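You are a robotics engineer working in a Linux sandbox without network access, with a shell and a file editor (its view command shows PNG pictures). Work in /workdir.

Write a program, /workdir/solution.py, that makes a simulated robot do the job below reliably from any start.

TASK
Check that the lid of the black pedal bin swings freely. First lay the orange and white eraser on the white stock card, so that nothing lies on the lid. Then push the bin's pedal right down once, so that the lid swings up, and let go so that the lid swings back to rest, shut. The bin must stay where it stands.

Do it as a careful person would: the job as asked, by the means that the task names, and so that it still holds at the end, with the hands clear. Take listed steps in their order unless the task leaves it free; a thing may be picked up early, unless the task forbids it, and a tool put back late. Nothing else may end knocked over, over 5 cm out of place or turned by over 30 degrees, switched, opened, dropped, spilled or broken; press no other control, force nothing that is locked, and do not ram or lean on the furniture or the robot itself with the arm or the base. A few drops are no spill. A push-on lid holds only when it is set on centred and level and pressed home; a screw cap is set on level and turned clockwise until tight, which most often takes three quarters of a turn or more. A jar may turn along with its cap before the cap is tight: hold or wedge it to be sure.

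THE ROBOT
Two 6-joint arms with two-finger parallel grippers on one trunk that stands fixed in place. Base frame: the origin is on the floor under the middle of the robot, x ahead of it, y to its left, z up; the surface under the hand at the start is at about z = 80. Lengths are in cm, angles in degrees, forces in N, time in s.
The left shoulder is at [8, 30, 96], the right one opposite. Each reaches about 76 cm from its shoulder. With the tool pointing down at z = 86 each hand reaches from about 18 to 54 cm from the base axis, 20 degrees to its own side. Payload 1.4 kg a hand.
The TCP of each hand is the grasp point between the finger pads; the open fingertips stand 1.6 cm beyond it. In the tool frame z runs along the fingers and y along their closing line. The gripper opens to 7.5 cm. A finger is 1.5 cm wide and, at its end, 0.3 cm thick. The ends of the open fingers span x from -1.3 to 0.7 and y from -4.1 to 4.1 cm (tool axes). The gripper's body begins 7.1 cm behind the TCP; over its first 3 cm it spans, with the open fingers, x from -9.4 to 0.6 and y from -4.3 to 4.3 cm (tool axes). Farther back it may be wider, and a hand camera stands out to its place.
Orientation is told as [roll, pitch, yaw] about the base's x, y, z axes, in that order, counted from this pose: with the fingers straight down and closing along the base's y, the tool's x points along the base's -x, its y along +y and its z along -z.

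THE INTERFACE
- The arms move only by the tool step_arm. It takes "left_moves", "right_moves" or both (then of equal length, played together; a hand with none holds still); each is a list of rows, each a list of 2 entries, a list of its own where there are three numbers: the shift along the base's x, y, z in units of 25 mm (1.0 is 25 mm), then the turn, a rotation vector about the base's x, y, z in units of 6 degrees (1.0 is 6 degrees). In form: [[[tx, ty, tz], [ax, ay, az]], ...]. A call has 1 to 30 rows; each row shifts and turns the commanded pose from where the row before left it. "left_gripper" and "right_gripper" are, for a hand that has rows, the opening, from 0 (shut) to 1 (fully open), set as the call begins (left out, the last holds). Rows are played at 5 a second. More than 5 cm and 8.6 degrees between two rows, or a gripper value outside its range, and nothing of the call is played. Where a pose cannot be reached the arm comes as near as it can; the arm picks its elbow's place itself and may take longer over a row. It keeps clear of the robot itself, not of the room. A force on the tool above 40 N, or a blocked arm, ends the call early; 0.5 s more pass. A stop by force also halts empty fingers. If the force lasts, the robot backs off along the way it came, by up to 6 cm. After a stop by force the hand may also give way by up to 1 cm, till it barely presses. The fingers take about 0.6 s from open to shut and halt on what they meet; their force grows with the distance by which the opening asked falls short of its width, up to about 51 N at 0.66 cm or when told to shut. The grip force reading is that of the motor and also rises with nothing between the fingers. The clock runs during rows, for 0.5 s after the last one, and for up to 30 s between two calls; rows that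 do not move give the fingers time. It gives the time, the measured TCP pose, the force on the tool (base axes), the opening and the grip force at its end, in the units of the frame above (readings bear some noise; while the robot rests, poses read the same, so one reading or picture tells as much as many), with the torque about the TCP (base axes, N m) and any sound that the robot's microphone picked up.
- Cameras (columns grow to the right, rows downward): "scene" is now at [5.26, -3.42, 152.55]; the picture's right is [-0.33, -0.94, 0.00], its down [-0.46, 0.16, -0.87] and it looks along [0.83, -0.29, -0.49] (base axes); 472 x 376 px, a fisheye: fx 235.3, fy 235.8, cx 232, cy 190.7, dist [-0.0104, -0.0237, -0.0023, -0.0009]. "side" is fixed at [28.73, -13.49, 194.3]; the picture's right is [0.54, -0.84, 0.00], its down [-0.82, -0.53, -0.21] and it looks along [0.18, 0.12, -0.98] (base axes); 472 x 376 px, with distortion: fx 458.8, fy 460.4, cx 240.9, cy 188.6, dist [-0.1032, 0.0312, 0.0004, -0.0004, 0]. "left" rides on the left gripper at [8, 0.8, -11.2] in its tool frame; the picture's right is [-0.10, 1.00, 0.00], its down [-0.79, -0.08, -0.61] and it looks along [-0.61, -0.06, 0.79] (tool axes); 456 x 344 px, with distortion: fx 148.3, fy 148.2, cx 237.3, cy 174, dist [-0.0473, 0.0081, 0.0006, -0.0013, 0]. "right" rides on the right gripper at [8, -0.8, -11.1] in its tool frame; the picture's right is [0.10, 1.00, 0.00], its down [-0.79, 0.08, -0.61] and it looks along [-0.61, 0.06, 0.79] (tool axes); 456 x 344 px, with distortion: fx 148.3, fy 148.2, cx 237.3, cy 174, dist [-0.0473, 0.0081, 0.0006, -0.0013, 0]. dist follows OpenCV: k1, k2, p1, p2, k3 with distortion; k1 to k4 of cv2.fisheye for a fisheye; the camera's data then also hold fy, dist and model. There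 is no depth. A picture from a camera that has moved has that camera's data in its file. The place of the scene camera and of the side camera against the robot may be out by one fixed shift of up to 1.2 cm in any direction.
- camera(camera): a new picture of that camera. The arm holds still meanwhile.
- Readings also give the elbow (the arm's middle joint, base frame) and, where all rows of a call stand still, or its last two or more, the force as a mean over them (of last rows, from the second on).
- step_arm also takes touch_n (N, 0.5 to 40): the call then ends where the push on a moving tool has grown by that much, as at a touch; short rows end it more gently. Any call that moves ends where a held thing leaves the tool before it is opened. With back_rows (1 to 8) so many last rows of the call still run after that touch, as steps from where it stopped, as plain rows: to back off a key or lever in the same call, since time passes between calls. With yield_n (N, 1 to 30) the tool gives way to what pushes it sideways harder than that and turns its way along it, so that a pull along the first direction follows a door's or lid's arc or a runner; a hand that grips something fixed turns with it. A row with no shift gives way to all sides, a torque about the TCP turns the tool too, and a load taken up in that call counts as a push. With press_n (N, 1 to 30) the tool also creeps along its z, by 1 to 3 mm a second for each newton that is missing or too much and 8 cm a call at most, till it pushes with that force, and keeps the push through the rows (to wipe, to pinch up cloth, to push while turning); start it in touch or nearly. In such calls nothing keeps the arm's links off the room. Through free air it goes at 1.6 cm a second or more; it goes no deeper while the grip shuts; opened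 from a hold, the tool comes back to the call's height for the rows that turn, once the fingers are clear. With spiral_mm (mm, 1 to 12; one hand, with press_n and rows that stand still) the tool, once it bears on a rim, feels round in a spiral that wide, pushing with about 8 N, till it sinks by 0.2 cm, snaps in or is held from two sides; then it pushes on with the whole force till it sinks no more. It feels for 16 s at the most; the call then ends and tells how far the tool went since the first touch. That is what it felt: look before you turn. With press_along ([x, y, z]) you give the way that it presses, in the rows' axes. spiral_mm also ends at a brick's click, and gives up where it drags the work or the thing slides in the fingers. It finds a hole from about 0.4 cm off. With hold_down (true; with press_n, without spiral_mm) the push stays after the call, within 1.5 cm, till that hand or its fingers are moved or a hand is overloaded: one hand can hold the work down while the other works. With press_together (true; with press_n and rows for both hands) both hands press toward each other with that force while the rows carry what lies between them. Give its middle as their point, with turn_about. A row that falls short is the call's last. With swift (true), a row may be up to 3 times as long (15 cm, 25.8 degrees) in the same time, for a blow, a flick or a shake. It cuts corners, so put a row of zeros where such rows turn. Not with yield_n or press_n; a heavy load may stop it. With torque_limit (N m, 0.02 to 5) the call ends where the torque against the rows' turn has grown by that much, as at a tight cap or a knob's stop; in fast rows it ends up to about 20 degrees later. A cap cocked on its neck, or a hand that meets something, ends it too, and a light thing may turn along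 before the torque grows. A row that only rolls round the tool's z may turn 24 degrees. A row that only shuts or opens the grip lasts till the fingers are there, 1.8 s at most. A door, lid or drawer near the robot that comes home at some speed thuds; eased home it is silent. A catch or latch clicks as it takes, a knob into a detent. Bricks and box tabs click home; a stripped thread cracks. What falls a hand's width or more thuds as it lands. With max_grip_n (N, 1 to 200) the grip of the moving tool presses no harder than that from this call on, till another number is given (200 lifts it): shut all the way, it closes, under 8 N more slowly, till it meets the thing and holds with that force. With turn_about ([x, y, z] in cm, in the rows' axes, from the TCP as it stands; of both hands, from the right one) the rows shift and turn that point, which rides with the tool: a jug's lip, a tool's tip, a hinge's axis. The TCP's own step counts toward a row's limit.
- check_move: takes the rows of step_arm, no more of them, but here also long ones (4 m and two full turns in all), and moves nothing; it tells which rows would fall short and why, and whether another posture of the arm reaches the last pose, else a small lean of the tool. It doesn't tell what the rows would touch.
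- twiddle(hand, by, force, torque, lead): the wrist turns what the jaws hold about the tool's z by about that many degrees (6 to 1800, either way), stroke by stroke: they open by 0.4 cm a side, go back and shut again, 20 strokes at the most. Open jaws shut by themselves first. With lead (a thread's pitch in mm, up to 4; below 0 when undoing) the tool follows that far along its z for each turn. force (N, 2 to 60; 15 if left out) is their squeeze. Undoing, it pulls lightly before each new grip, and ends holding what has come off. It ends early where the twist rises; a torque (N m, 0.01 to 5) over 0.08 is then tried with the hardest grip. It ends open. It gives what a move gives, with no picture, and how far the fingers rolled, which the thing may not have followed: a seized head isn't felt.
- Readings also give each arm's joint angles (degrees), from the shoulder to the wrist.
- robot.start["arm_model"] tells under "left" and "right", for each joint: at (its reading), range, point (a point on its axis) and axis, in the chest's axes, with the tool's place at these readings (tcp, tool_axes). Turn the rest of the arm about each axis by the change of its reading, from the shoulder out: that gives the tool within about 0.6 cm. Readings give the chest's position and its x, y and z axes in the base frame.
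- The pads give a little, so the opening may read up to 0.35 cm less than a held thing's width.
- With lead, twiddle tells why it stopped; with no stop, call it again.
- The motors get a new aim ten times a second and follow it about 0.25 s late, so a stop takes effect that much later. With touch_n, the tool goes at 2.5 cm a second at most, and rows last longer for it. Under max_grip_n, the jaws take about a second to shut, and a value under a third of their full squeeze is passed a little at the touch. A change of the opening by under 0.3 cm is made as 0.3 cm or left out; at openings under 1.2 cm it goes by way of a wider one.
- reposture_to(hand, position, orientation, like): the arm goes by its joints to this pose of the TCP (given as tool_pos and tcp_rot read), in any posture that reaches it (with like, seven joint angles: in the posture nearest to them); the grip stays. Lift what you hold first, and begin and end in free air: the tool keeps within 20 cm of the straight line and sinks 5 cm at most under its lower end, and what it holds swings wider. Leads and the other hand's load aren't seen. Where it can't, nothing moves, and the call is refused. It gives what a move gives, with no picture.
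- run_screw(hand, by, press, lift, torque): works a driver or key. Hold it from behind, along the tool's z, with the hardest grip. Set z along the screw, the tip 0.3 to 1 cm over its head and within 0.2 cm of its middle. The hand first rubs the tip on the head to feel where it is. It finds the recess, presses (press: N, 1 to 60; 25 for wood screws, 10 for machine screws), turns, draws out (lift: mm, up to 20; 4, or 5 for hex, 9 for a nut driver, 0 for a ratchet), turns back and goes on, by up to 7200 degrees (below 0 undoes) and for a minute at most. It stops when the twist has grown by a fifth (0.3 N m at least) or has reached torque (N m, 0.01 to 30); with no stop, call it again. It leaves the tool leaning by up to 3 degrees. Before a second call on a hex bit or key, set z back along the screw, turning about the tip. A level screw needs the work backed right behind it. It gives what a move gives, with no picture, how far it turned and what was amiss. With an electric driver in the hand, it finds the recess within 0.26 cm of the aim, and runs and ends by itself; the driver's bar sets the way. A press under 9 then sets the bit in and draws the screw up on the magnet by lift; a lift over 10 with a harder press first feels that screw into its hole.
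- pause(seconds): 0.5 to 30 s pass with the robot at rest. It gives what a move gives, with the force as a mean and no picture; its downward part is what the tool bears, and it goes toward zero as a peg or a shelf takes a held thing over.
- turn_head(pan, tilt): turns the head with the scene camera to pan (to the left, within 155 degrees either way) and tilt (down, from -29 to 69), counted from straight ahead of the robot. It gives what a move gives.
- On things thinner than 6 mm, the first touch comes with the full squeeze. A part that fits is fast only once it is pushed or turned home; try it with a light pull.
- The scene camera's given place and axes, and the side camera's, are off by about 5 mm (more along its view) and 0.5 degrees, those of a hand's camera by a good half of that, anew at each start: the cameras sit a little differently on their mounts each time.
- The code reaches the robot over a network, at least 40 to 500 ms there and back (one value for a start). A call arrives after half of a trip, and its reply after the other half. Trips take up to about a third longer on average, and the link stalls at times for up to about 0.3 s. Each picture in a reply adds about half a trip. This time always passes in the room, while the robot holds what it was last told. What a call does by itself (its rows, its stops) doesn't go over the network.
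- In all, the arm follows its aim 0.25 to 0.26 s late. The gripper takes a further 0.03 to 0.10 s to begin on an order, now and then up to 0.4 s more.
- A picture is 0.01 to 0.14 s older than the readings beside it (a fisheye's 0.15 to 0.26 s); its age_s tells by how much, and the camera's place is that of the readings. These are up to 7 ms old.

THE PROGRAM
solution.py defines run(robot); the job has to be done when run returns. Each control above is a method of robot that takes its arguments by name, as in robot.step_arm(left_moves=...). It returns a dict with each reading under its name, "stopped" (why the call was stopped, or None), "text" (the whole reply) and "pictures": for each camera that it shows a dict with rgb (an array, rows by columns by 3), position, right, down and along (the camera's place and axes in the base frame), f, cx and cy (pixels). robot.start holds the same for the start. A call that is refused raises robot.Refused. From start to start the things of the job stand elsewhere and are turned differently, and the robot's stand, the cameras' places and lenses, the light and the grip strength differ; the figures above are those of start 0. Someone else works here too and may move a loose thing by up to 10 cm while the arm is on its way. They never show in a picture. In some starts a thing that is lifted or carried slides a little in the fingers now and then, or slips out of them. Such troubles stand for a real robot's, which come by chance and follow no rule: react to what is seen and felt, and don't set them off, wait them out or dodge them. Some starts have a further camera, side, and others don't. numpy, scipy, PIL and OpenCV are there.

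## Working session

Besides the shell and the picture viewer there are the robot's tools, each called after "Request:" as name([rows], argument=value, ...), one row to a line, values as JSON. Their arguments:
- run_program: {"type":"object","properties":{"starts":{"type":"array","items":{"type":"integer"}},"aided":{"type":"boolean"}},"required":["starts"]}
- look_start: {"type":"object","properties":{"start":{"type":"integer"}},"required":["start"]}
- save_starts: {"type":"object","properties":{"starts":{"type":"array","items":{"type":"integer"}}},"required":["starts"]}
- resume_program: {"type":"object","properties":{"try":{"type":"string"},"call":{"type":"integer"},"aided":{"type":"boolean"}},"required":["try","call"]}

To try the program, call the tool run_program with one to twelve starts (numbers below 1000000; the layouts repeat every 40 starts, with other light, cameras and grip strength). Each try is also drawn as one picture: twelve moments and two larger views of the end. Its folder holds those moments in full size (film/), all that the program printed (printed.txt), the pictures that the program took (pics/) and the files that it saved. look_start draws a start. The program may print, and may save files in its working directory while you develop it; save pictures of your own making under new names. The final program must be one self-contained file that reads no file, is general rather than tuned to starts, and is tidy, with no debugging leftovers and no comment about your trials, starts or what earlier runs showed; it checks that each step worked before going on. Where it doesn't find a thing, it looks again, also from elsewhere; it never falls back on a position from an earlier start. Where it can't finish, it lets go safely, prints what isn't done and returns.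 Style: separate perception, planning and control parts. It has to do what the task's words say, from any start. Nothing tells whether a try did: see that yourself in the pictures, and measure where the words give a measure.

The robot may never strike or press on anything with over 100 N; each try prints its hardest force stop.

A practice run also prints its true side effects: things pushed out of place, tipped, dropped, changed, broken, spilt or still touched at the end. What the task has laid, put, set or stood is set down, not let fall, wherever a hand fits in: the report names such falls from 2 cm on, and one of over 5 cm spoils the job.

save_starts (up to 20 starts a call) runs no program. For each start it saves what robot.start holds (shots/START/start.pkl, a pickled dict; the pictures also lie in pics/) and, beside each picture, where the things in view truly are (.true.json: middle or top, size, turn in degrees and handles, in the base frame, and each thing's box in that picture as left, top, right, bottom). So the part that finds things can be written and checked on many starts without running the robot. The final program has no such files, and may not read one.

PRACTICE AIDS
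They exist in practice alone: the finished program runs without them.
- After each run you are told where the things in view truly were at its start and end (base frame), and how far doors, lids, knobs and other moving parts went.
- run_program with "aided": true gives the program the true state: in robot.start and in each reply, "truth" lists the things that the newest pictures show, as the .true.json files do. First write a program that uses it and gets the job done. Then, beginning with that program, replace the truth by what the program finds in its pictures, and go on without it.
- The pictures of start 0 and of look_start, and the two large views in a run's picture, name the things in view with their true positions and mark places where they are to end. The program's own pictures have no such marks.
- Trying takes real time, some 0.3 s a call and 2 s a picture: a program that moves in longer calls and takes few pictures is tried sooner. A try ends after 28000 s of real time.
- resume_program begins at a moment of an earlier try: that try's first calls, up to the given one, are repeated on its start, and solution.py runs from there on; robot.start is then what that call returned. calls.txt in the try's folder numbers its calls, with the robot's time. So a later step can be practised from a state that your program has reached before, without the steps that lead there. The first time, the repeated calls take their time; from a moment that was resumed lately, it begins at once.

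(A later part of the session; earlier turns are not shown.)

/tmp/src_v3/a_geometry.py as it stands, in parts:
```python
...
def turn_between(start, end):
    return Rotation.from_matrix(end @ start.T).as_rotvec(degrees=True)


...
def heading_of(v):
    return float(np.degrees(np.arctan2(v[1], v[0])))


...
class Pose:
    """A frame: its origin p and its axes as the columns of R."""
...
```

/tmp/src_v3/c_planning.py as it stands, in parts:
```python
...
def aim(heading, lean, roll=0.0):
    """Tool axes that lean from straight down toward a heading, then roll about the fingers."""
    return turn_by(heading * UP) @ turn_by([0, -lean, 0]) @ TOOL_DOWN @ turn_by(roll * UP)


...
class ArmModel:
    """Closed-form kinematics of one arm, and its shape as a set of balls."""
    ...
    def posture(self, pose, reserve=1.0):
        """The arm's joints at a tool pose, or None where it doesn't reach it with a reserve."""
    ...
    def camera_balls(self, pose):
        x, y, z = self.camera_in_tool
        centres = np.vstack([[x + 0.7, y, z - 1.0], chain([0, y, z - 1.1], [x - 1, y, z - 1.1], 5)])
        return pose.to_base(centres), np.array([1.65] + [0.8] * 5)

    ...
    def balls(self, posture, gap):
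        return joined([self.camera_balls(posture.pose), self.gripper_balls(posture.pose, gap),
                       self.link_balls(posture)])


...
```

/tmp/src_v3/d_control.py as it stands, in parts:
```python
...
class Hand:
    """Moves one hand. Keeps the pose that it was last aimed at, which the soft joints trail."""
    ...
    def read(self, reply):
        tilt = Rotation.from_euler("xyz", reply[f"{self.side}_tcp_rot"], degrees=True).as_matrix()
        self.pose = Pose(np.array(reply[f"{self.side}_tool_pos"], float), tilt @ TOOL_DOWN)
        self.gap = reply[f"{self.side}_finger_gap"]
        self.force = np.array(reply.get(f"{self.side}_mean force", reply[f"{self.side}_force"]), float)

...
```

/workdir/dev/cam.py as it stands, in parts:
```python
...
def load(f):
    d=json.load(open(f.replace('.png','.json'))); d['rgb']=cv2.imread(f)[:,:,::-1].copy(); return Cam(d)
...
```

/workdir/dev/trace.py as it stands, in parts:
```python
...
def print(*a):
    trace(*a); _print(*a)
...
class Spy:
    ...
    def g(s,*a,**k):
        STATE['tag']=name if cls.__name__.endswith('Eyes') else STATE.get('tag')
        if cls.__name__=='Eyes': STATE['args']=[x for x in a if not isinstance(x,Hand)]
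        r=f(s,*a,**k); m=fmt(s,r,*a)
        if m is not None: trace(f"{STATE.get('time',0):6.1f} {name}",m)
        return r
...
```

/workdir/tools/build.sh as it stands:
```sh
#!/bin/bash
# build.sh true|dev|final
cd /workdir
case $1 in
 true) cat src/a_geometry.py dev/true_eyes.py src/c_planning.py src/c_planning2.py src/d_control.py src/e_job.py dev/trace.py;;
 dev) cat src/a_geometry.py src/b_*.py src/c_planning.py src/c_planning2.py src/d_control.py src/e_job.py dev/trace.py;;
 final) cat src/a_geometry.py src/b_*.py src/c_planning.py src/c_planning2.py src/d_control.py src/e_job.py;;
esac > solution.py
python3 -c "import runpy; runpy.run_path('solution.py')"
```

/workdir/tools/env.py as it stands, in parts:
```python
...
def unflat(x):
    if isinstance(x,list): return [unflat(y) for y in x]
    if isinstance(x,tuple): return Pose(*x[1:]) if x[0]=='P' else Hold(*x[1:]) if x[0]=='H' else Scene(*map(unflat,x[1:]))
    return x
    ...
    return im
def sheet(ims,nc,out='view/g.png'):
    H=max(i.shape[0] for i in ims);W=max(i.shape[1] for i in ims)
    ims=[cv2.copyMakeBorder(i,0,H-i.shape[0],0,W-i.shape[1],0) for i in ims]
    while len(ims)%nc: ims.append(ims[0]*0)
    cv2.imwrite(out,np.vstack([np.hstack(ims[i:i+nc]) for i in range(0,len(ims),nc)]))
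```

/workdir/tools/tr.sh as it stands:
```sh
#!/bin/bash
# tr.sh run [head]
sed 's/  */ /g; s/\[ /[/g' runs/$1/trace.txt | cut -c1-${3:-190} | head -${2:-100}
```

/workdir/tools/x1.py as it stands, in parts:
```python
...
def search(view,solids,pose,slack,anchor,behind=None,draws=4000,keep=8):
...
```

View /workdir/runs/021_start54/film.png

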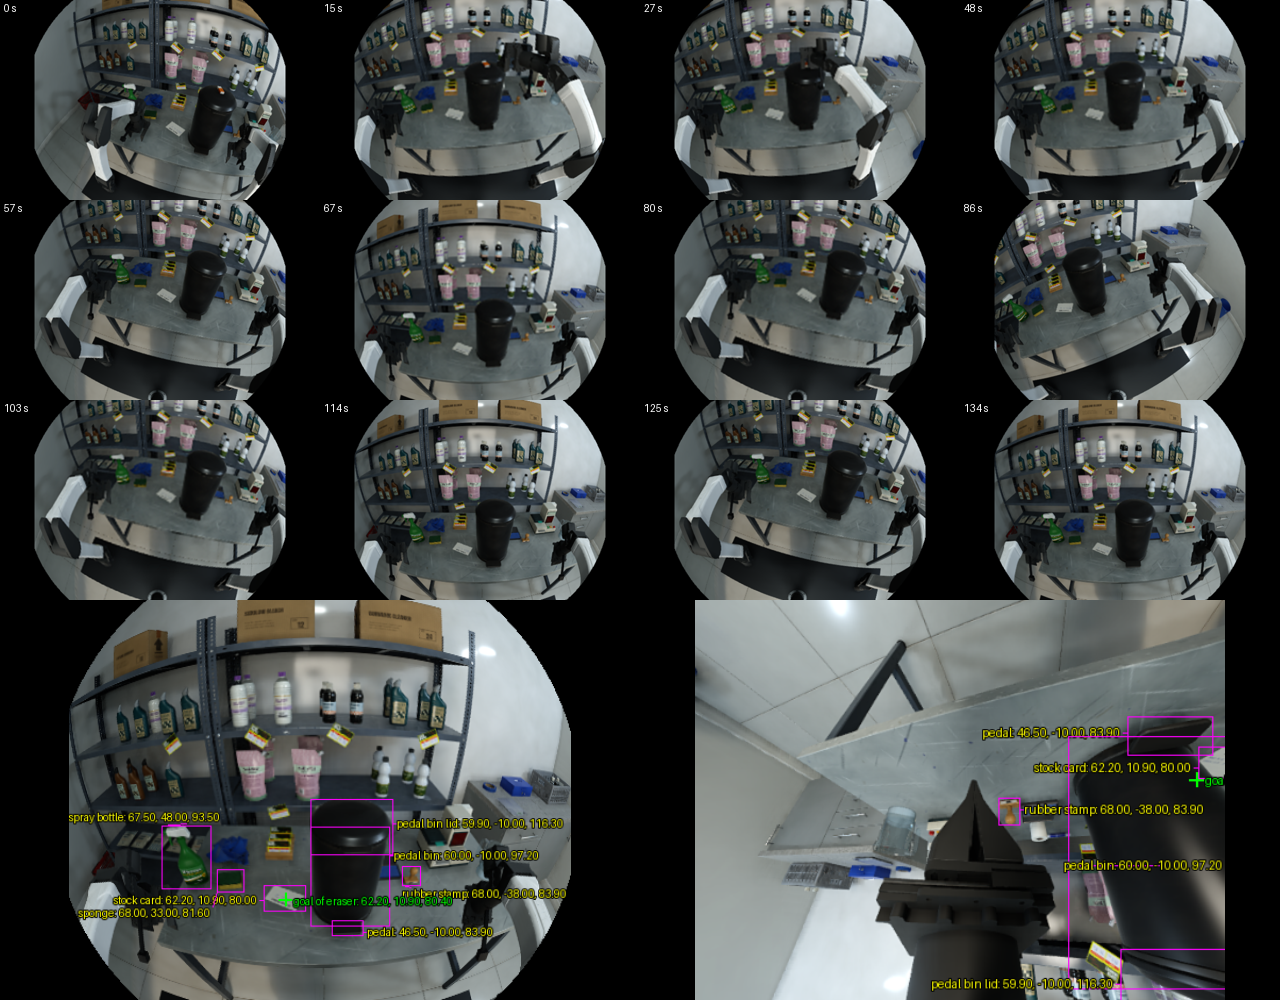

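```bash
cd /workdir && python3 - <<'E'
exec(open('tools/env.py').read())
np.set_printoptions(precision=1,suppress=True,linewidth=190)
for f in sorted(glob.glob('runs/021_*/moves.pkl')):
    M=pickle.load(open(f,'rb')); seq=[]
    for m in M+[None]:
        if m and 'release_on' in m['fn'] and 'rise' not in m['fn']: seq.append(m)
        elif seq:
            seq=[q for q in seq if 'travel' not in q['fn']]
            z0=seq[-1]['pose'][1][2]
            print(f.split('/')[1][4:],' '.join(f"{q['pose'][1][2]-z0:.1f}/{q['pose'][1][2]-q['aim'][1][2]:.1f}/{q['er']['tilt']}" for q in seq)); seq=[]
st=pickle.load(open('shots/0/start.pkl','rb'))
arm=ArmModel(st,'left'); print(arm.base,arm.limits)
M=pickle.load(open('runs/021_start50/moves.pkl','rb'))
for m in M:
    if 64<m['t']<68 or 79<m['t']<82 or 165<m['t']<169:
        p=arm.posture(unflat(m['pose']),-5); print(m['t'],m['pose'][1],p.angles,p.knuckle,p.elbow,p.tube_start,p.wrist,np.linalg.norm(p.knuckle-p.shoulder), arm.camera_balls(p.pose)[0][0])
E
```

```text
start41 3.3/0.5/34 2.5/0.4/34 1.7/1.4/32 1.6/1.7/30 1.2/1.6/23 0.7/1.6/15 0.3/1.6/8 -0.0/1.6/3 -0.1/2.0/3 0.0/0.7/3
start42 7.1/0.5/55 6.2/0.4/56 1.6/1.2/15 1.0/1.1/8 0.5/1.0/4 0.3/1.2/2 0.2/1.5/1 0.1/1.8/0 -0.1/2.0/0 0.0/0.7/0
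start44 2.7/0.8/40 1.9/0.8/40 0.1/1.2/38 0.1/1.6/38 0.0/1.9/38 -0.0/2.3/37 -0.1/2.6/36 0.0/0.9/35
start44 2.9/0.8/11 2.1/0.7/11 1.2/0.9/11 0.8/0.9/11 0.4/0.9/6 0.2/1.1/4 -0.0/1.3/2 -0.1/1.6/2 -0.1/2.0/2 0.0/1.0/2
start45 6.0/0.5/38 5.2/0.5/38 1.8/1.3/33 1.3/1.2/24 0.8/1.1/15 0.3/1.1/8 0.0/1.2/4 -0.0/1.6/4 -0.0/1.9/3 0.0/0.7/3
start46 2.8/0.4/23 2.0/0.5/23 0.7/0.7/22 0.6/1.0/21 0.4/1.3/18 0.2/1.4/13 0.0/1.6/10 0.0/0.5/9
start48 2.9/0.8/47 2.8/1.5/46 1.0/1.8/15 0.3/1.6/6 0.2/1.8/3 -0.0/2.0/0 -0.1/2.3/0 -0.1/2.7/0 0.0/1.0/0
start48 4.9/0.9/31 4.1/0.8/31 1.3/1.5/19 1.1/1.6/16 0.7/1.6/11 0.3/1.6/6 0.0/1.8/3 -0.0/2.1/3 0.0/1.0/3
start50 1.2/0.0/37 0.4/0.0/37 0.0/0.0/38
start50 1.9/-0.0/37 1.1/-0.1/37 0.0/0.0/37
start50 5.9/0.1/37 5.2/0.3/37 2.0/0.4/36 1.9/0.7/35 1.8/1.0/33 1.7/1.3/32 1.3/1.2/24 0.8/1.1/17 0.2/1.0/8 -0.0/1.1/4 -0.0/1.5/4 0.0/0.3/4
start50 1.6/-0.0/3 0.8/-0.1/3 0.7/-0.1/3 0.4/-0.0/3 0.1/0.0/1 0.0/0.4/1 -0.0/0.7/1 -0.1/1.1/1 -0.1/1.4/1 0.0/0.2/2
start51 4.4/0.7/33 3.0/0.1/34 0.5/0.1/11 0.5/0.4/11 0.3/0.7/9 0.1/0.9/6 0.1/1.2/6 0.0/1.6/6 -0.0/1.9/4 0.0/0.8/4Traceback (most recent call last):
  File "<stdin>", line 9, in <module>
IndexError: list index out of range
```

```bash
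cd /workdir && python3 - <<'E'
exec(open('tools/env.py').read())
np.set_printoptions(precision=1,suppress=True,linewidth=190)
st=pickle.load(open('shots/0/start.pkl','rb'))
arm=ArmModel(st,'left'); print(arm.base,arm.limits.tolist(),arm.shoulder_offset,arm.upper,arm.fore,arm.wrist_link,arm.wrist_in_tool)
M=pickle.load(open('runs/021_start50/moves.pkl','rb'))
for m in M:
    if 64<m['t']<68 or 79<m['t']<82 or 167<m['t']<169:
        p=arm.posture(unflat(m['pose']),-5); print(m['t'],m['pose'][1],p.angles,'kn',p.knuckle,'el',p.elbow,'tube',p.tube_start,'wr',p.wrist,round(np.linalg.norm(p.knuckle-p.shoulder),1), arm.camera_balls(p.pose)[0][0])
for f in sorted(glob.glob('runs/021_*/moves.pkl')):
    best=[]
    for m in pickle.load(open(f,'rb')):
        a=ArmModel(st,m['side']); p=a.posture(unflat(m['pose']),-5)
        if p: best.append((round(np.linalg.norm((p.knuckle-a.base)[:2]),1),p.knuckle,p.angles,m['fn'][-3]))
    print(f[9:16],min(best,key=lambda b:b[0]))
E
```

```text
[ 6. 30. 96.] [[-148.0, 173.0], [-88.0, 118.0], [2.0, 175.0], [-88.0, 88.0], [2.0, 178.0], [-118.0, 118.0]] 2.0 26.39914581951469 25.22100909955825 7.3984240020879835 [ -4.4   0.  -16.6]
66.6 [32.1 19.2 83.9] [-29.7  -8.8 155.3  -4.9 107.8 -21.3] kn [ 20.3  21.8 105. ] el [  4.2  31.  122.1] tube [  8.6  28.5 125.4] wr [24.3 19.5 99.2] 17.1 [17.5 20.5 87.2]
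80.8 [31.  19.1 84.2] [-32.  -12.1 156.9  -3.1 109.6 -22.6] kn [ 19.1  21.8 105.2] el [  3.   31.9 121.8] tube [  7.2  29.3 125.2] wr [23.  19.4 99.4] 16.4 [16.3 20.4 87.4]
168.0 [34.2 18.8 81.2] [-26.9   3.  151.1 -10.2 104.9 -20.3] kn [ 23.4  21.2 102.9] el [  9.   28.5 122.4] tube [ 13.8  26.  125. ] wr [27.3 19.2 97. ] 18.8 [19.8 20.  85.4]
start41 (np.float64(22.6), array([ 27.6,  36.9, 123.9]), array([ 17.7,  -9.8, 109.2,  60.1,  90.2,   0.1]), 'withdraw')
start42 (np.float64(9.4), array([ 15.1, -27.6, 143.2]), array([ 14.9, -12.8,  58.3,  76.2,  87.4,   6. ]), 'pick_up')
start44 (np.float64(22.6), array([ 27.6, -36.7, 124. ]), array([-17.3,  -9.8, 109. ,  60.6,  89.8,   0.6]), 'withdraw')
start45 (np.float64(22.9), array([ 27.8,  37.1, 123.6]), array([ 18. ,  -9.3, 109.6,  59.7,  90. ,   0.2]), 'withdraw')
start46 (np.float64(14.6), array([ 17.7, -21.2, 140.5]), array([36.9, -9.8, 66.3, 61.8, 53.6, 20.5]), 'pick_up')
start48 (np.float64(20.9), array([ 26.6, -26.5, 136.9]), array([  9.8,  -3.6,  72. ,  37. , 108.8,  -5.9]), 'pick_up')
start50 (np.float64(15.4), array([ 19.1,  21.9, 111.8]), array([-31.8, -23.1, 146.6,  18.8, 109.4, -22.6]), 'release_on')
start51 (np.float64(22.7), array([ 27.7, -36.7, 124.1]), array([-17. ,  -9.7, 108.8,  60.6,  89.9,   0.8]), 'withdraw')
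start54 (np.float64(21.1), array([ 26.6, -25.1, 136.4]), array([ 13.5,  -3.9,  73.7,  33.8, 101.3,   0. ]), 'pick_up')
start55 (np.float64(21.6), array([ 27.6, -28.5, 140.5]), array([  4.1,   4.6,  53. ,  57.4, 114.8,  -7.5]), 'pick_up')
start56 (np.float64(22.7), array([ 27.7, -36.8, 124.3]), array([-17.4,  -9.6, 108.1,  60.4,  89.9,   0.9]), 'withdraw')
start57 (np.float64(22.8), array([ 27.7, -36.9, 123.9]), array([-17.6,  -9.5, 109. ,  60.4,  89.7,   0.4]), 'withdraw')
```

```bash
cd /workdir && tools/tr.sh 021_start44 70 170 | grep -v "look_at_pedal\|lid_angle\|None click\|None thud\|grip (0.0, 9"; tools/tr.sh 021_start56 18 170
```

```text
mounts {'left': [-0.08, 0.28, 0.01], 'right': [0.22, 0.24, 0.08]} True
 8.7 survey bin [55.3 -9.9 80. ] y-180 card [57.6 19.5 80. ] y-7 er [55.1 -12. 119.4] y104 E[54.7, -12.1, 119.4] y-77.0 t4 C[57.4, 18.9] y-9.0
 8.7 choose_grasp right c2.3 h77 l83 a0.1 W [54.9 -12.7 119.4] skew -27
 17.4 look_at_lid bin turn [-0.6 4.2 -0.1] er [54.6 -10.6 118.7] y104 E[54.7, -12.1, 119.4] y-77.0 t4
 22.2 look_at_eraser bin turn [-1.7 4.1 -0.1] er [54.7 -11.2 119.1] y105 E[54.7, -12.1, 119.4] y-77.0 t4
 25.2 look_at_eraser bin turn [-3. 4.4 -0.1] er [54.5 -12.4 118.9] y105 E[54.7, -12.1, 119.4] y-77.0 t4
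 37.9 land 0.42 free -0.6 [54.14 -13.15 119.32] lag[0.2 0.2 0. ] F[-2. 0. -2.] gap 7.49 E[54.7, -12.1, 119.4] y-77.0 t4
 37.9 straddle_eraser right c2.6 h78 l86 a0.2 W [54.4 -13.1 118.9]
 47.9 grip (0.0, 25) gap 2.13 E[54.0, -12.3, 119.4] y-104.0 t4
 50.4 rise gap 2.13 E[50.7, -13.6, 125.5] y-104.0 t4
 66.9 grip (0.0, 2) gap 2.17 E[42.9, 15.6, 84.1] y-132.0 t40
 74.7 land 1.22 free 0.8 [42.98 15.65 82.74] lag[0.9 0.9 0.9] F[1. 0. -0.] gap 2.17 E[43.0, 15.8, 82.3] y-131.0 t35
 77.6 grip (0.6093333333333334,) gap 4.6 E[42.7, 14.9, 80.6] y-132.0 t0
 79.9 rise gap 4.6 E[42.7, 14.9, 80.6] y-132.0 t0
 79.9 release_on h51 l42 c1.6 [42.7 15.1 80.6] E[42.7, 14.9, 80.6] y-132.0 t0 C[57.4, 18.9] y-9.0
 85.2 survey bin [55.3 -9.9 80. ] y-180 card [57.6 19.5 80. ] y-7 er [42.7 15.3 80.6] y48 E[42.7, 14.9, 80.6] y-132.0 t0 C[57.4, 18.9] y-9.0
 85.2 choose_grasp left c0.6 h48 l12 a-1.1 W [43.4 16.1 81.7] skew 0
 92.3 look_at_eraser bin turn [0. 0. 0.1] er [43.2 14.4 80.4] y46 E[42.7, 14.9, 80.6] y-132.0 t0
 94.7 look_at_eraser bin turn [0. 0. 0.1] er [43. 14.3 80.4] y46 E[42.7, 14.9, 80.6] y-132.0 t0
 103.7 land 0.44 free 0.6 [43.75 14.9 81.96] lag[0.2 -0. 1.1] F[-1. -0. 5.] gap 7.49 E[42.7, 14.9, 80.6] y-132.0 t0
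 103.7 straddle_eraser left c0.6 h46 l12 a-1.1 W [43.6 15. 81.5]
 112.6 grip (0.0, 25) gap 2.13 E[43.4, 14.2, 80.6] y-133.0 t0
 115.2 rise gap 2.13 E[43.2, 14.3, 86.8] y-133.0 t1
 118.6 look_at_card card [58.3 18.9 80.6] y-10 tilt -14 a-1.5 E[56.8, 19.7, 88.0] y170.0 t11 C[57.4, 18.9] y-9.0
 128.3 grip (0.0, 2) gap 2.17 E[58.1, 19.4, 82.5] y169.0 t11
 138.4 land 0.15 free 0.8 [59.95 18.57 82.39] lag[0.4 0.1 1. ] F[-4. -0. 2.] gap 2.17 E[58.4, 19.3, 80.8] y169.0 t2
 141.2 grip (0.6093333333333334,) gap 4.6 E[58.4, 19.3, 80.7] y169.0 t0
 143.8 rise gap 4.6 E[58.4, 19.3, 80.7] y169.0 t0
 143.8 release_on h-12 l24 c0.4 [58.3 18.9 80.6] E[58.4, 19.3, 80.7] y169.0 t0 C[57.5, 19.0] y-9.0
 147.4 survey bin [55.3 -9.9 80. ] y-180 card [57.6 19.6 80. ] y-7 er [59. 20.5 80.6] y-39 E[58.4, 19.3, 80.7] y169.0 t0 C[57.5, 19.0] y-9.0
 175.1 land -0.58 free 0.9 [40.23 -11.14 87.11] lag[0.1 -0.1 1.4] F[-1. -1. 4.] gap 0.0 E[58.4, 19.3, 80.7] y169.0 t0
 195.1 press 2.87 [40.12 -11.27 84.24] lag[-0. -0.2 6. ] F[-6. 2. 17.] gap 0.0 pedal 6.5
 212.6 survey bin [55.3 -9.9 80. ] y180 card [57.6 19.6 80. ] y172 er [58.7 20. 80.6] y-11 E[58.4, 19.3, 80.7] y169.0 t0 C[57.5, 19.0] y-9.0
Done: the eraser lies on the card, and the lid swung up and fell shut again.
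time 212.6 calls 94
mounts {'left': [0.04, 0.12, 0.06], 'right': [0.23, -0.08, -0.41]} True
 8.6 survey bin [61.1 -10. 80. ] y-180 card [57.8 15.8 80. ] y47 er [62.4 -11.5 119.4] y92 E[61.1, -11.6, 119.4] y-88.0 t4 C[57.2, 15.8] y47.0
 8.6 choose_grasp right c2.8 h74 l89 a1.4 W [61.6 -13.3 119.3] skew -18
 16.8 look_at_lid bin turn [-0.5 1.8 0.1] er [61.5 -11.2 119.6] y92 E[61.1, -11.6, 119.4] y-88.0 t4
 21.1 look_at_eraser bin turn [-0.4 1.9 0.1] er [60.9 -11.3 119.6] y92 E[61.1, -11.6, 119.4] y-88.0 t4
 24.1 look_at_eraser bin turn [0.5 1.3 0.2] er [61.2 -12.3 118.7] y92 E[61.1, -11.6, 119.4] y-88.0 t4
 38.1 land 1.44 free -0.6 [59.55 -14.21 120.06] lag[-0.1 0. 0.3] F[-8. -1. -4.] gap 7.5 E[61.1, -11.6, 119.4] y-88.0 t4
 40.7 rise gap 7.5 E[61.1, -11.6, 119.4] y-88.0 t4
Trying again: the fingers didn't get down beside the eraser.
 46.5 survey bin [61.2 -10. 80. ] y-180 card [57.8 15.8 80. ] y47 er [62.4 -11.5 119.4] y92 E[61.1, -11.6, 119.4] y-88.0 t4 C[57.2, 15.8] y47.0
 46.5 choose_grasp right c2.9 h75 l89 a1.4 W [60.5 -14.4 118.4] skew -18
 54.4 look_at_lid bin turn [0.8 1.5 0.2] er [61.5 -11.4 119.6] y93 E[61.1, -11.6, 119.4] y-88.0 t4
 58.9 look_at_eraser bin turn [0.6 1.7 0.3] er [60.8 -11.3 119.6] y91 E[61.1, -11.6, 119.4] y-88.0 t4
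 61.7 look_at_eraser bin turn [0.9 1.5 0.4] er [60.9 -12.2 118.8] y91 E[61.1, -11.6, 119.4] y-88.0 t4
 73.6 land 0.85 free 0.3 [60.23 -14.11 119.51] lag[-0. 0. 0.8] F[-6. 0. -3.] gap 7.5 E[61.1, -11.6, 119.4] y-88.0 t4
 73.6 straddle_eraser right c2.3 h73 l89 a1.4 W [60. -14. 118.7]
 80.0 grip (0.0, 9) gap 2.18 E[61.5, -11.2, 119.5] y-107.0 t4
 83.1 grip (0.0, 25) gap 2.15 E[61.5, -11.2, 119.5] y-107.0 t4
```

```bash
cd /workdir && cat > dev/probe_body.py <<'E'


import pickle
def run(robot):
    rng=np.random.default_rng(1); out=[]
    for side,n in (('left',330),('right',150)):
        h=Hand(robot,side); s=np.sign(h.arm.base[1]); k=0
        while k<n:
            p=np.array([rng.uniform(20,40),s*rng.uniform(-12,40),rng.choice([81.5,81.5,84,88,95,110,125])])
            pose=Pose(p,aim(heading_of(p-h.arm.base)+rng.uniform(-60,60),rng.uniform(0,48) if p[2]<100 else rng.uniform(30,89)))
            if not h.arm.posture(pose,0.3): continue
            k+=1
            rows=[[((pose.p-h.aimed.p)/2.5).tolist(),(turn_between(h.aimed.R,pose.R)/6).tolist()]]
            r=robot.check_move(**{side+'_moves':rows})
            out.append((side,pose.p,pose.R,r['text']))
    pickle.dump(out,open('probe.pkl','wb'))
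E
cat src/a_geometry.py src/c_planning.py src/d_control.py dev/probe_body.py > solution.py
```

```text
(no output)
```

Request:
run_program(starts=[0], aided=true)

```text
start 0: the program ran to its end; ended at 132 s after 480 calls; force stops 0; side effects: none; picture: runs/022_start0/film.png
truly, at the start (base frame, cm): eraser middle [58.0, -8.6, 119.4], turned 155.0 degrees; stock card middle [57.1, 16.0, 80.0], turned -111.0 degrees; pedal middle [46.5, -10.0, 83.9], turned to -0.0 degrees (shut 0.0, open 6.0); pedal bin middle [60.0, -10.0, 97.2], turned -90.0 degrees; sponge middle [68.0, 33.0, 81.6]; rubber stamp middle [68.0, -38.0, 83.9], turned -90.0 degrees; spray bottle middle [67.5, 48.0, 93.5], turned -70.0 degrees; ink pad middle [77.0, -29.0, 80.8], turned -90.0 degrees; spray bottle trigger middle [66.2, 51.4, 102.5], turned to -0.0 degrees (shut 0.0, open 20.0); pedal bin lid middle [59.9, -10.0, 116.3], turned to -0.0 degrees (shut 0.0, open 94.0)
truly, at the end (base frame, cm): eraser middle [58.0, -8.6, 119.4], turned 155.0 degrees; stock card middle [57.1, 16.0, 80.0], turned -111.0 degrees; pedal middle [46.5, -10.0, 83.9], turned to -0.0 degrees (shut 0.0, open 6.0); pedal bin middle [60.0, -10.0, 97.2], turned -90.0 degrees; sponge middle [68.0, 33.0, 81.6]; rubber stamp middle [68.0, -38.0, 83.9], turned -90.0 degrees; spray bottle middle [67.5, 48.0, 93.5], turned -70.0 degrees; ink pad middle [77.0, -29.0, 80.8], turned -90.0 degrees; spray bottle trigger middle [66.2, 51.4, 102.5], turned to -0.0 degrees (shut 0.0, open 20.0); pedal bin lid middle [59.9, -10.0, 116.3], turned to -0.0 degrees (shut 0.0, open 94.0)
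truly, parts that move: pedal turns from 0 (shut) to 6 (open) degrees: -0 at the start, -0 to -0 on the way, -0 at the end; spray bottle trigger turns from 0 (shut) to 20 (open) degrees: -0 at the start, -0 to -0 on the way, -0 at the end; pedal bin lid turns from 0 (shut) to 94 (open) degrees: -0 at the start, -0 to -0 on the way, -0 at the end
```

```bash
cd /workdir && tools/build.sh dev; python3 - <<'E'
exec(open('tools/env.py').read())
import collections,re
np.set_printoptions(precision=1,suppress=True,linewidth=190)
D=pickle.load(open('runs/022_start0/probe.pkl','rb'))
st=pickle.load(open('shots/0/start.pkl','rb'))
print(collections.Counter(re.sub(r'[-\d.]+','#',d[3])[:230] for d in D).most_common(6))
rows=[]
for side,p,R,t in D:
    a=ArmModel(st,side); po=a.posture(Pose(p,R),0.3); c,r=a.balls(po,2.2); s=np.sign(a.base[1]); c=c*[1,s,1]
    m=re.search(r'short by ([\d.]+) cm',t)
    rows.append(('body' in t,float(m.group(1)) if m else 0,p*[1,s,1],c,r,po,side))
print(sum(r[0] for r in rows),len(rows))
import matplotlib; matplotlib.use('Agg'); import matplotlib.pyplot as plt
fig,ax=plt.subplots(2,3,figsize=(15,9))
for j,(name,idx) in enumerate((('camera',0),('wrist motor',-15),('knuckle',-14))):
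    P=np.array([r[3][idx] for r in rows]); col=['r' if r[0] else 'g' for r in rows]
    ax[0,j].scatter(P[:,0],P[:,1],c=col,s=10); ax[0,j].set_title(name+' xy'); ax[1,j].scatter(P[:,0],P[:,2],c=col,s=10); ax[1,j].set_title('xz')
plt.tight_layout(); plt.savefig('view/g.png',dpi=80)
E
```

```text
[('every row is in reach', 443), ("left hand would fall short: row # (row #: the arm would meet the robot's body; short by # cm and # degrees; no clear posture reaches the last pose from here; it does with the tool turned by [#, #, #] degrees about the base axes)", 21), ("right hand would fall short: row # (row #: the arm would meet the robot's body; short by # cm and # degrees; no clear posture reaches the last pose from here; it does with the tool turned by [#, #, #] degrees about the base axes)", 12), ("left hand would fall short: row # (row #: the arm would meet the robot's body; short by # cm and # degrees; no clear posture reaches the last pose from here)", 3), ("left hand would fall short: row # (row #: the arm would meet the robot's body; short by # cm and # degrees; another posture of the arm reaches the last pose)", 1)]
37 480Traceback (most recent call last):
  File "<stdin>", line 13, in <module>
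ModuleNotFoundError: No module named 'matplotlib'
```

View /workdir/view/g.png

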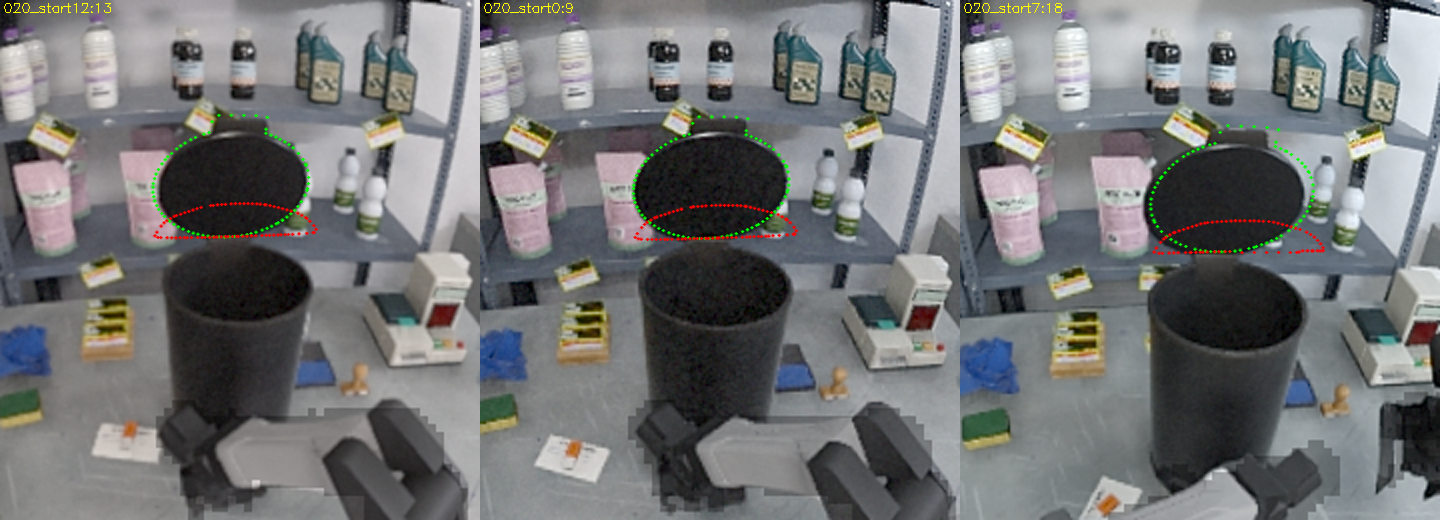

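```bash
cd /workdir && python3 - <<'E'
exec(open('tools/env.py').read())
import collections,re
np.set_printoptions(precision=1,suppress=True,linewidth=190)
D=pickle.load(open('runs/022_start0/probe.pkl','rb'))
st=pickle.load(open('shots/0/start.pkl','rb'))
rows=[]
for side,p,R,t in D:
    a=ArmModel(st,side); po=a.posture(Pose(p,R),0.3); c,r=a.balls(po,7.5); s=np.sign(a.base[1]); c=c*[1,s,1]
    m=re.search(r'short by ([\d.]+) cm',t)
    rows.append(('body' in t,float(m.group(1)) if m else 0,p*[1,s,1],c,r,po,side))
rows.sort(key=lambda r:r[3][0][0])
for r in rows[:130]:
    if r[0] or r[3][0][0]<17: print('X' if r[0] else ' ',r[1],r[6][0],r[2],'cam',r[3][0],'kn',r[3][-14],r[5].angles[[1,2,3]].round())
print([ (r[1],r[2],r[3][0],r[5].angles) for r in rows[130:] if r[0]])
E
```

```text
  0 l [20.  23.7 95. ] cam [ 6.  19.4 98.5] kn [ 11.7  22.6 117.6] [-43. 142.  66.]
  0 l [ 20.1  14.6 110. ] cam [  6.5  19.3 105.6] kn [  6.2  23.7 124.8] [-45. 125.  57.]
  0 l [ 22.    7.6 110. ] cam [  7.1  10.2 110. ] kn [ 10.2  12.3 129.8] [-17. 101.  69.]
X 1.2 r [21.8 38.5 81.5] cam [ 8.1 41.2 87.1] kn [ 14.6  37.4 104.8] [-24. 165.  16.]
  0 l [21.9 35.2 88. ] cam [ 8.5 40.9 92. ] kn [ 13.1  36.  110.5] [-41. 157.  42.]
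X 5.0 l [20.4 37.4 84. ] cam [ 8.7 32.6 92.2] kn [ 16.2  35.3 108. ] [-30. 159.  29.]
  0 l [20.3 13.7 84. ] cam [ 9.  12.8 93.9] kn [ 20.   14.5 108.5] [ -5. 142.  35.]
  0 l [23.4 -8.1 84. ] cam [ 9.9 -2.2 87.4] kn [ 15.1  -2.  105.9] [ 23. 115.  13.]
  0 l [ 22.3  12.2 125. ] cam [ 10.1  20.5 122. ] kn [  8.1  25.3 139.2] [-28.  80.  66.]
  0 r [21.4  8.5 95. ] cam [ 10.2  10.8 104.9] kn [ 21.1   9.4 119.5] [ -3. 114.  60.]
  0 r [23.9 17.  81.5] cam [10.3 17.9 87.8] kn [ 17.4  19.1 104.9] [-10. 157.  11.]
X 6.0 l [25.1 -0.2 81.5] cam [10.3  0.4 84.4] kn [ 16.1   1.8 103.7] [ 21. 126.  17.]
X 6.6 l [23.8 -7.8 81.5] cam [10.4 -1.8 84.8] kn [ 15.5  -1.4 103.3] [ 26. 118.   6.]
  0 l [22.6  8.1 88. ] cam [10.5 10.5 96.5] kn [ 20.1   9.8 112.3] [ -1. 128.  39.]
  0 r [ 24.   37.1 125. ] cam [ 10.5  34.3 118.9] kn [  4.1  28.  134.4] [-47.  97.  54.]
X 1.4 r [20.3  8.9 81.5] cam [10.7 16.4 90.3] kn [ 18.2  11.4 105.7] [  3. 142.  18.]
  0 r [ 24.2  14.1 110. ] cam [ 11.2  15.  102.5] kn [  7.3  20.5 120.2] [-41. 135.  30.]
  0 l [21.5 32.5 84. ] cam [11.3 35.6 94.6] kn [ 21.8  32.1 108.4] [-17. 151.  36.]
  0 l [ 21.8  -1.1 110. ] cam [ 11.3   7.3 103.3] kn [  8.1  15.3 118.5] [-28. 134.  -3.]
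X 2.6 l [26.1 39.9 81.5] cam [11.5 41.2 85.1] kn [ 15.4  37.7 103.2] [-16. 166.  -3.]
  0 r [ 26.1  30.9 110. ] cam [ 11.5  30.6 113.7] kn [ 14.   30.3 131.2] [-35. 106.  69.]
  0 l [23.  38.2 84. ] cam [11.7 36.1 93.8] kn [ 21.6  37.5 108.4] [-14. 149.  31.]
  0 l [23.4 13.8 95. ] cam [ 11.9  22.  100. ] kn [ 15.5  20.1 117.2] [-31. 138.  38.]
  0 l [20.3  3.7 95. ] cam [ 11.9   9.6 106. ] kn [ 21.7   3.4 119.4] [  8. 102.  63.]
X 0.6 l [22.9 29.7 81.5] cam [12.  31.1 91.8] kn [ 22.5  29.7 105.9] [-11. 154.  25.]
  0 r [24.2 32.1 81.5] cam [12.2 38.1 88.2] kn [ 17.9  32.9 105.1] [-21. 163.  16.]
  0 r [ 25.    4.4 125. ] cam [ 12.2  10.7 120.2] kn [  9.8  16.7 137.3] [-17.  81.  51.]
  0 l [ 24.6  31.7 110. ] cam [ 12.2  34.1 101.9] kn [  4.6  27.7 115.9] [-77. 147.  26.]
X 4.0 l [26.6 15.1 81.5] cam [12.3 19.1 84.2] kn [ 15.1  20.4 102.2] [-10. 165. -15.]
X 1.5 r [20.9 13.3 95. ] cam [12.4 25.5 97.3] kn [ 11.9  24.  115. ] [-45. 148.  32.]
  0 l [21.5 -9.  84. ] cam [12.5 -1.8 93.6] kn [ 20.9  -7.5 108.4] [34. 91. 42.]
  0 r [23.2 16.6 95. ] cam [ 12.5  13.5 105.2] kn [ 23.4  17.4 119.5] [-12. 121.  64.]
  0 l [25.7 37.6 95. ] cam [ 12.7  37.2 102.5] kn [ 20.   36.2 118.7] [-27. 132.  51.]
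  0 r [20.1  1.  95. ] cam [ 12.7   8.5 105.7] kn [ 21.    0.8 119.4] [13. 97. 63.]
  0 l [ 26.4  12.  110. ] cam [ 12.8  15.5 104.5] kn [  9.3  21.3 121.4] [-41. 132.  24.]
  0 l [22.9 -8.6 95. ] cam [12.9  2.3 97.7] kn [ 15.4   2.  115.6] [  7. 112.  20.]
  0 r [22.1  6.9 81.5] cam [12.9 10.3 92.9] kn [ 24.6   6.4 105.8] [ 18. 124.  35.]
  0 l [ 27.5  23.8 110. ] cam [ 13.   25.5 106.5] kn [  8.1  28.5 123.3] [-55. 130.  40.]
  0 l [26.4 20.4 95. ] cam [ 13.1  24.8 100.6] kn [ 17.8  23.7 117.6] [-32. 137.  42.]
  0 l [ 21.8  -8.3 125. ] cam [ 13.1   3.6 121.8] kn [ 11.6   8.8 138.6] [ 1. 62. 51.]
X 2.9 l [24.4 35.7 81.5] cam [13.1 45.1 84.8] kn [ 17.1  39.6 104.1] [-11. 160.  21.]
X 2.6 l [20.4 -6.8 84. ] cam [13.2  5.8 87.8] kn [ 14.9   3.8 105.3] [ 14. 130.  -3.]
  0 l [21.6  2.1 95. ] cam [13.2 13.9 99.2] kn [ 15.2  11.7 116.6] [-14. 129.  26.]
X 1.0 l [20.1 29.4 81.5] cam [13.2 23.  93.2] kn [ 22.1  31.8 105.8] [-11. 155.  34.]
  0 l [25.7 -0.1 95. ] cam [ 13.2   6.2 100.4] kn [ 19.    5.2 117.8] [  3. 112.  38.]
  0 r [25.1 23.9 95. ] cam [ 13.2  18.5 102.5] kn [ 20.7  23.4 119.1] [-25. 131.  58.]
X 1.4 l [21.6 36.2 84. ] cam [13.3 30.9 95.4] kn [ 23.2  37.6 108.3] [-10. 146.  38.]
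  0 l [ 27.9  27.2 125. ] cam [ 13.4  27.9 121. ] kn [  7.2  29.6 137.5] [-37.  87.  61.]
X 6.2 r [26.5  3.8 81.5] cam [13.6 11.2 83.5] kn [ 16.   12.3 101.6] [  8. 150. -20.]
  0 l [25. 17. 84.] cam [13.7 18.1 93.9] kn [ 24.1  17.8 108.4] [ -3. 140.  31.]
  0 l [26.4 27.1 88. ] cam [13.7 33.8 92.7] kn [ 16.5  29.8 110.2] [-36. 157.  26.]
  0 l [26.7  3.5 81.5] cam [13.8  7.2 88.3] kn [ 21.5   6.6 105.2] [ 15. 129.  15.]
  0 l [26.4 24.1 84. ] cam [13.8 17.5 89. ] kn [ 19.2  22.3 107.1] [-17. 155.  23.]
  0 r [27.  12.2 95. ] cam [13.9 18.5 98.6] kn [ 17.   18.5 116.3] [-25. 137.  30.]
X 4.5 l [24.   2.8 81.5] cam [13.9 13.3 85.3] kn [ 16.3  11.9 102.8] [  6. 148. -13.]
  0 r [22.4 -5.7 84. ] cam [13.9 -0.7 95.3] kn [ 24.7  -6.5 108.3] [36. 89. 51.]
  0 r [ 24.2  22.  110. ] cam [ 14.   31.6 115.5] kn [ 16.6  26.6 132.7] [-28. 100.  78.]
  0 l [ 26.6  15.9 110. ] cam [ 14.   23.6 112.8] kn [ 15.2  23.  130.4] [-29. 106.  59.]
  0 l [ 28.   11.4 110. ] cam [ 14.1   9.5 115.3] kn [ 20.9  12.1 133.3] [-3. 81. 84.]
  0 r [22.5  1.  95. ] cam [ 14.1  11.8 101.3] kn [ 18.    7.4 118.1] [ -3. 116.  38.]
  0 l [28.4 22.6 95. ] cam [14.1 25.3 98.7] kn [ 16.8  25.4 116.3] [-36. 142.  34.]
  0 l [24.4 19.2 84. ] cam [14.1 27.8 90.8] kn [ 18.3  23.2 107.3] [-21. 156.  17.]
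  0 l [25.3 25.1 84. ] cam [14.1 16.2 88.7] kn [ 19.2  21.7 107.2] [-16. 154.  30.]
X 3.4 l [28.6  2.5 81.5] cam [14.2  2.4 85.7] kn [ 20.5   4.3 104.2] [ 19. 126.  15.]
  0 l [27.2 32.2 95. ] cam [14.2 39.  98.1] kn [ 16.3  34.1 116.5] [-38. 142.  43.]
X 1.1 r [26.8 29.6 84. ] cam [14.3 21.5 86. ] kn [ 16.   25.8 105. ] [-26. 165.  11.]
  0 r [23.6 -9.5 88. ] cam [14.4  0.1 95. ] kn [ 20.   -4.3 111.6] [25. 98. 33.]
  0 l [27.4 32.9 81.5] cam [14.4 36.7 88. ] kn [ 20.1  33.2 104.8] [-14. 160.   8.]
  0 l [ 29.   31.1 110. ] cam [ 14.4  30.5 113.6] kn [ 16.7  30.3 131.1] [-30. 105.  65.]
  0 r [25.  36.5 81.5] cam [14.4 28.3 88.4] kn [ 19.3  33.4 105. ] [-17. 161.  12.]
  0 r [28.1  6.3 88. ] cam [14.7  5.8 94.8] kn [ 23.1   7.5 111.9] [  7. 121.  37.]
  0 l [25.3 34.  95. ] cam [ 14.7  40.8 103.3] kn [ 21.7  34.4 119.2] [-24. 130.  59.]
  0 l [24.3 12.9 95. ] cam [ 14.7  13.  106.6] kn [ 27.2  13.3 119.3] [ -0. 111.  66.]
  0 r [ 26.1  33.  110. ] cam [ 14.8  39.2 102.2] kn [  9.8  37.  122.2] [-44. 131.  64.]
  0 l [ 29.    5.6 110. ] cam [ 14.8   3.9 114.8] kn [ 21.7   6.3 133.1] [ 8. 70. 86.]
  0 l [ 29.8  13.1 110. ] cam [ 14.9  15.1 109.4] kn [ 14.9  18.4 127.8] [-25. 111.  48.]
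  0 l [27.4 11.  88. ] cam [14.9 19.  90.9] kn [ 16.7  18.8 108.6] [-19. 152.   4.]
X 0.5 l [21.9 38.1 81.5] cam [15.  28.5 90.9] kn [ 20.   36.9 105.9] [-13. 156.  23.]
  0 r [29.3 30.8 95. ] cam [15.  30.  99.9] kn [ 18.9  30.1 117.1] [-33. 139.  38.]
X 2.0 l [20.8 -5.1 81.5] cam [15.1  4.1 92. ] kn [ 21.1  -5.  105.9] [ 32. 101.  37.]
X 0.6 r [22.3 24.1 81.5] cam [15.1 35.4 88.4] kn [ 17.7  27.6 105.2] [-23. 163.  19.]
  0 r [27.1 22.4 84. ] cam [15.2 16.1 90.6] kn [ 22.   21.3 107.9] [-10. 148.  27.]
  0 l [23.3 35.6 84. ] cam [15.2 27.4 93.6] kn [ 21.7  35.1 108.4] [-16. 150.  32.]
  0 r [24.5 31.5 88. ] cam [15.2 35.4 99.2] kn [ 26.2  30.7 112.4] [-11. 137.  48.]
  0 l [ 26.   21.1 110. ] cam [ 15.4  31.3 113.1] kn [ 15.4  27.5 130.9] [-32. 106.  67.]
  0 l [23.  -1.6 84. ] cam [15.4  6.7 94.1] kn [ 22.7  -0.6 108.4] [ 24. 108.  36.]
  0 l [28.5 31.  81.5] cam [15.5 33.6 88.6] kn [ 21.8  31.3 105. ] [-10. 156.   8.]
  0 l [20.4 -3.4 95. ] cam [ 15.6   7.5 104.1] kn [ 19.2  -0.7 119.3] [14. 95. 53.]
  0 l [24.2 -4.8 95. ] cam [ 15.6  -3.5 107.3] kn [ 28.6  -5.1 119. ] [33. 68. 78.]
  0 l [ 30.3  39.8 125. ] cam [ 15.7  42.4 123. ] kn [ 13.7  37.5 141.3] [-15.  67.  78.]
  0 r [29.  36.3 81.5] cam [15.7 39.6 87.7] kn [ 21.6  36.  104.8] [ -8. 155.   7.]
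  0 l [27.1 27.  88. ] cam [15.7 19.  93.6] kn [ 20.7  24.6 111.4] [-22. 147.  36.]
X 0.4 l [20.7 -2.3 84. ] cam [15.7  6.7 95. ] kn [ 21.4  -3.2 108.4] [ 27. 103.  43.]
  0 l [ 20.8  -6.7 125. ] cam [ 15.7   5.9 118.5] kn [ 11.7  14.4 133.3] [-17.  92.  24.]
  0 r [25.5 21.9 84. ] cam [15.8 30.3 91.9] kn [ 21.2  24.3 107.9] [-16. 152.  22.]
  0 l [25.6 37.9 95. ] cam [ 15.9  36.8 106.4] kn [ 27.7  38.2 119.3] [ -8. 118.  65.]
X 2.5 r [30.8 -4.6 84. ] cam [15.9 -4.6 86. ] kn [ 20.6  -2.5 105.5] [ 28. 108.  22.]
  0 r [23.3 26.4 81.5] cam [15.9 34.4 91.9] kn [ 23.   25.8 106. ] [ -8. 152.  27.]
  0 l [ 30.2  -0.1 110. ] cam [ 16.    1.9 105.7] kn [ 14.1   6.6 124.2] [ -5. 105.  30.]
X 0.6 l [22.8 10.1 81.5] cam [16.1 21.8 88.1] kn [ 18.2  16.2 104.7] [ -3. 152.   3.]
  0 r [ 26.5  -5.1 110. ] cam [ 16.1   4.4 104.6] kn [ 12.7  11.2 120.6] [-16. 121.   2.]
  0 l [ 24.8  24.6 110. ] cam [ 16.2  36.8 107.8] kn [ 13.9  33.5 128.1] [-37. 115.  77.]
  0 r [ 20.7  -5.2 125. ] cam [ 16.3   9.  122.3] kn [ 13.5  13.3 139.3] [-5. 67. 54.]
  0 l [20.5 11.2 95. ] cam [ 16.3  23.3 102.9] kn [ 17.9  15.6 118.9] [-19. 127.  49.]
  0 r [30.3 37.4 84. ] cam [16.3 40.8 88.3] kn [ 20.2  37.  106.1] [-13. 155.   6.]
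  0 l [26.4 32.8 95. ] cam [ 16.3  34.1 106.1] kn [ 27.8  32.6 119.4] [-11. 121.  64.]
  0 l [27.7 39.3 81.5] cam [16.3 37.6 91.2] kn [ 26.1  38.7 105.9] [  2. 143.  21.]
  0 l [ 26.1 -10.1  81.5] cam [16.4 -3.  90.5] kn [ 24.4  -7.8 105.8] [40. 88. 36.]
X 1.5 l [28.9 21.7 81.5] cam [16.4 14.2 85.2] kn [ 21.1  18.8 104.1] [ -1. 152.  14.]
  0 l [26.  16.1 81.5] cam [16.4 16.4 93.1] kn [ 28.8  16.4 105.8] [ 11. 132.  33.]
  0 l [ 29.4  26.4 110. ] cam [ 16.4  19.3 112.6] kn [ 19.1  23.5 131.5] [-22. 100.  75.]
  0 l [25.3  2.7 84. ] cam [16.6  7.6 95.3] kn [ 27.3   2.2 108.4] [ 24. 108.  43.]
  0 r [23.9 -5.  95. ] cam [ 16.7   2.7 105.7] kn [ 24.7  -5.2 119.4] [29. 74. 68.]
  0 l [26.4 26.4 95. ] cam [ 16.7  33.8 103.9] kn [ 23.3  27.4 119.3] [-21. 128.  56.]
X 0.8 r [29.7 34.6 81.5] cam [16.8 40.9 85.9] kn [ 20.5  35.9 103.9] [ -8. 158.   2.]
  0 l [ 31.5  29.  110. ] cam [ 16.8  30.2 113. ] kn [ 18.2  29.5 130.5] [-28. 105.  59.]
  0 l [ 29.2  23.8 110. ] cam [ 16.9  31.1 105.5] kn [  9.6  30.2 122. ] [-54. 133.  32.]
  0 l [27.7 14.2 81.5] cam [17.  11.9 91.9] kn [ 28.  15. 106.] [ 11. 132.  30.]
  0 l [20.1 22.3 88. ] cam [17.  32.1 99. ] kn [ 20.2  20.8 112.4] [-20. 143.  50.]
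X 0.5 r [30.4 27.3 84. ] cam [17.1 20.5 86. ] kn [ 18.8  24.4 104.8] [-15. 160.   2.]
X 1.3 l [29.4 23.8 81.5] cam [17.2 15.6 85. ] kn [ 21.3  20.4 103.9] [ -3. 153.  11.]
X 0.4 r [30.3 27.2 84. ] cam [17.3 19.8 86.1] kn [ 19.3  23.9 105.1] [-14. 159.   5.]
[(0.8, array([20.8, 10.6, 84. ]), array([17.6, 21.9, 93.4]), array([ 52.5,  -1.4, 139. ,  27.6,  94.9, -18. ])), (1.9, array([21.6, -0.7, 81.5]), array([18.6, 11.6, 89.6]), array([-62.3,  17.3, 125.1,  15.7,  85.9,  10.2])), (2.1, array([21.7,  7.3, 81.5]), array([19. , 21.1, 86.7]), array([-50. ,  -1.7, 152.3,  -2.1,  75.6,  22. ])), (1.8, array([22.6, -0.4, 81.5]), array([19.5, 13.7, 85.8]), array([-58.2,  10.4, 141.3,  -8.5,  79.8,  13.3])), (3.6, array([20.1,  7.5, 81.5]), array([19.6, 21.5, 87.1]), array([-51.6,  -2.7, 151.9,   2.5,  72.6,  29. ])), (2.0, array([20.4, -3.6, 84. ]), array([25.9,  6.9, 93.2]), array([-66.1,  23.1, 108.7,  36.8,  77.4,  47.3])), (3.0, array([20.6, -9.3, 81.5]), array([28.2,  1.6, 88.6]), array([ 65.8,  32.7, 101.3,  30.9, 111.4, -53.4])), (1.1, array([22.1, -8.8, 81.5]), array([28.2,  1.7, 90.3]), array([-66.2,  35.4,  95.7,  36.6,  75.6,  49. ])), (0.6, array([23.5, -8.3, 81.5]), array([28.5, -0.1, 93.1]), array([-68.6,  43.9,  81.4,  51.9,  86.8,  48.4]))]
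```

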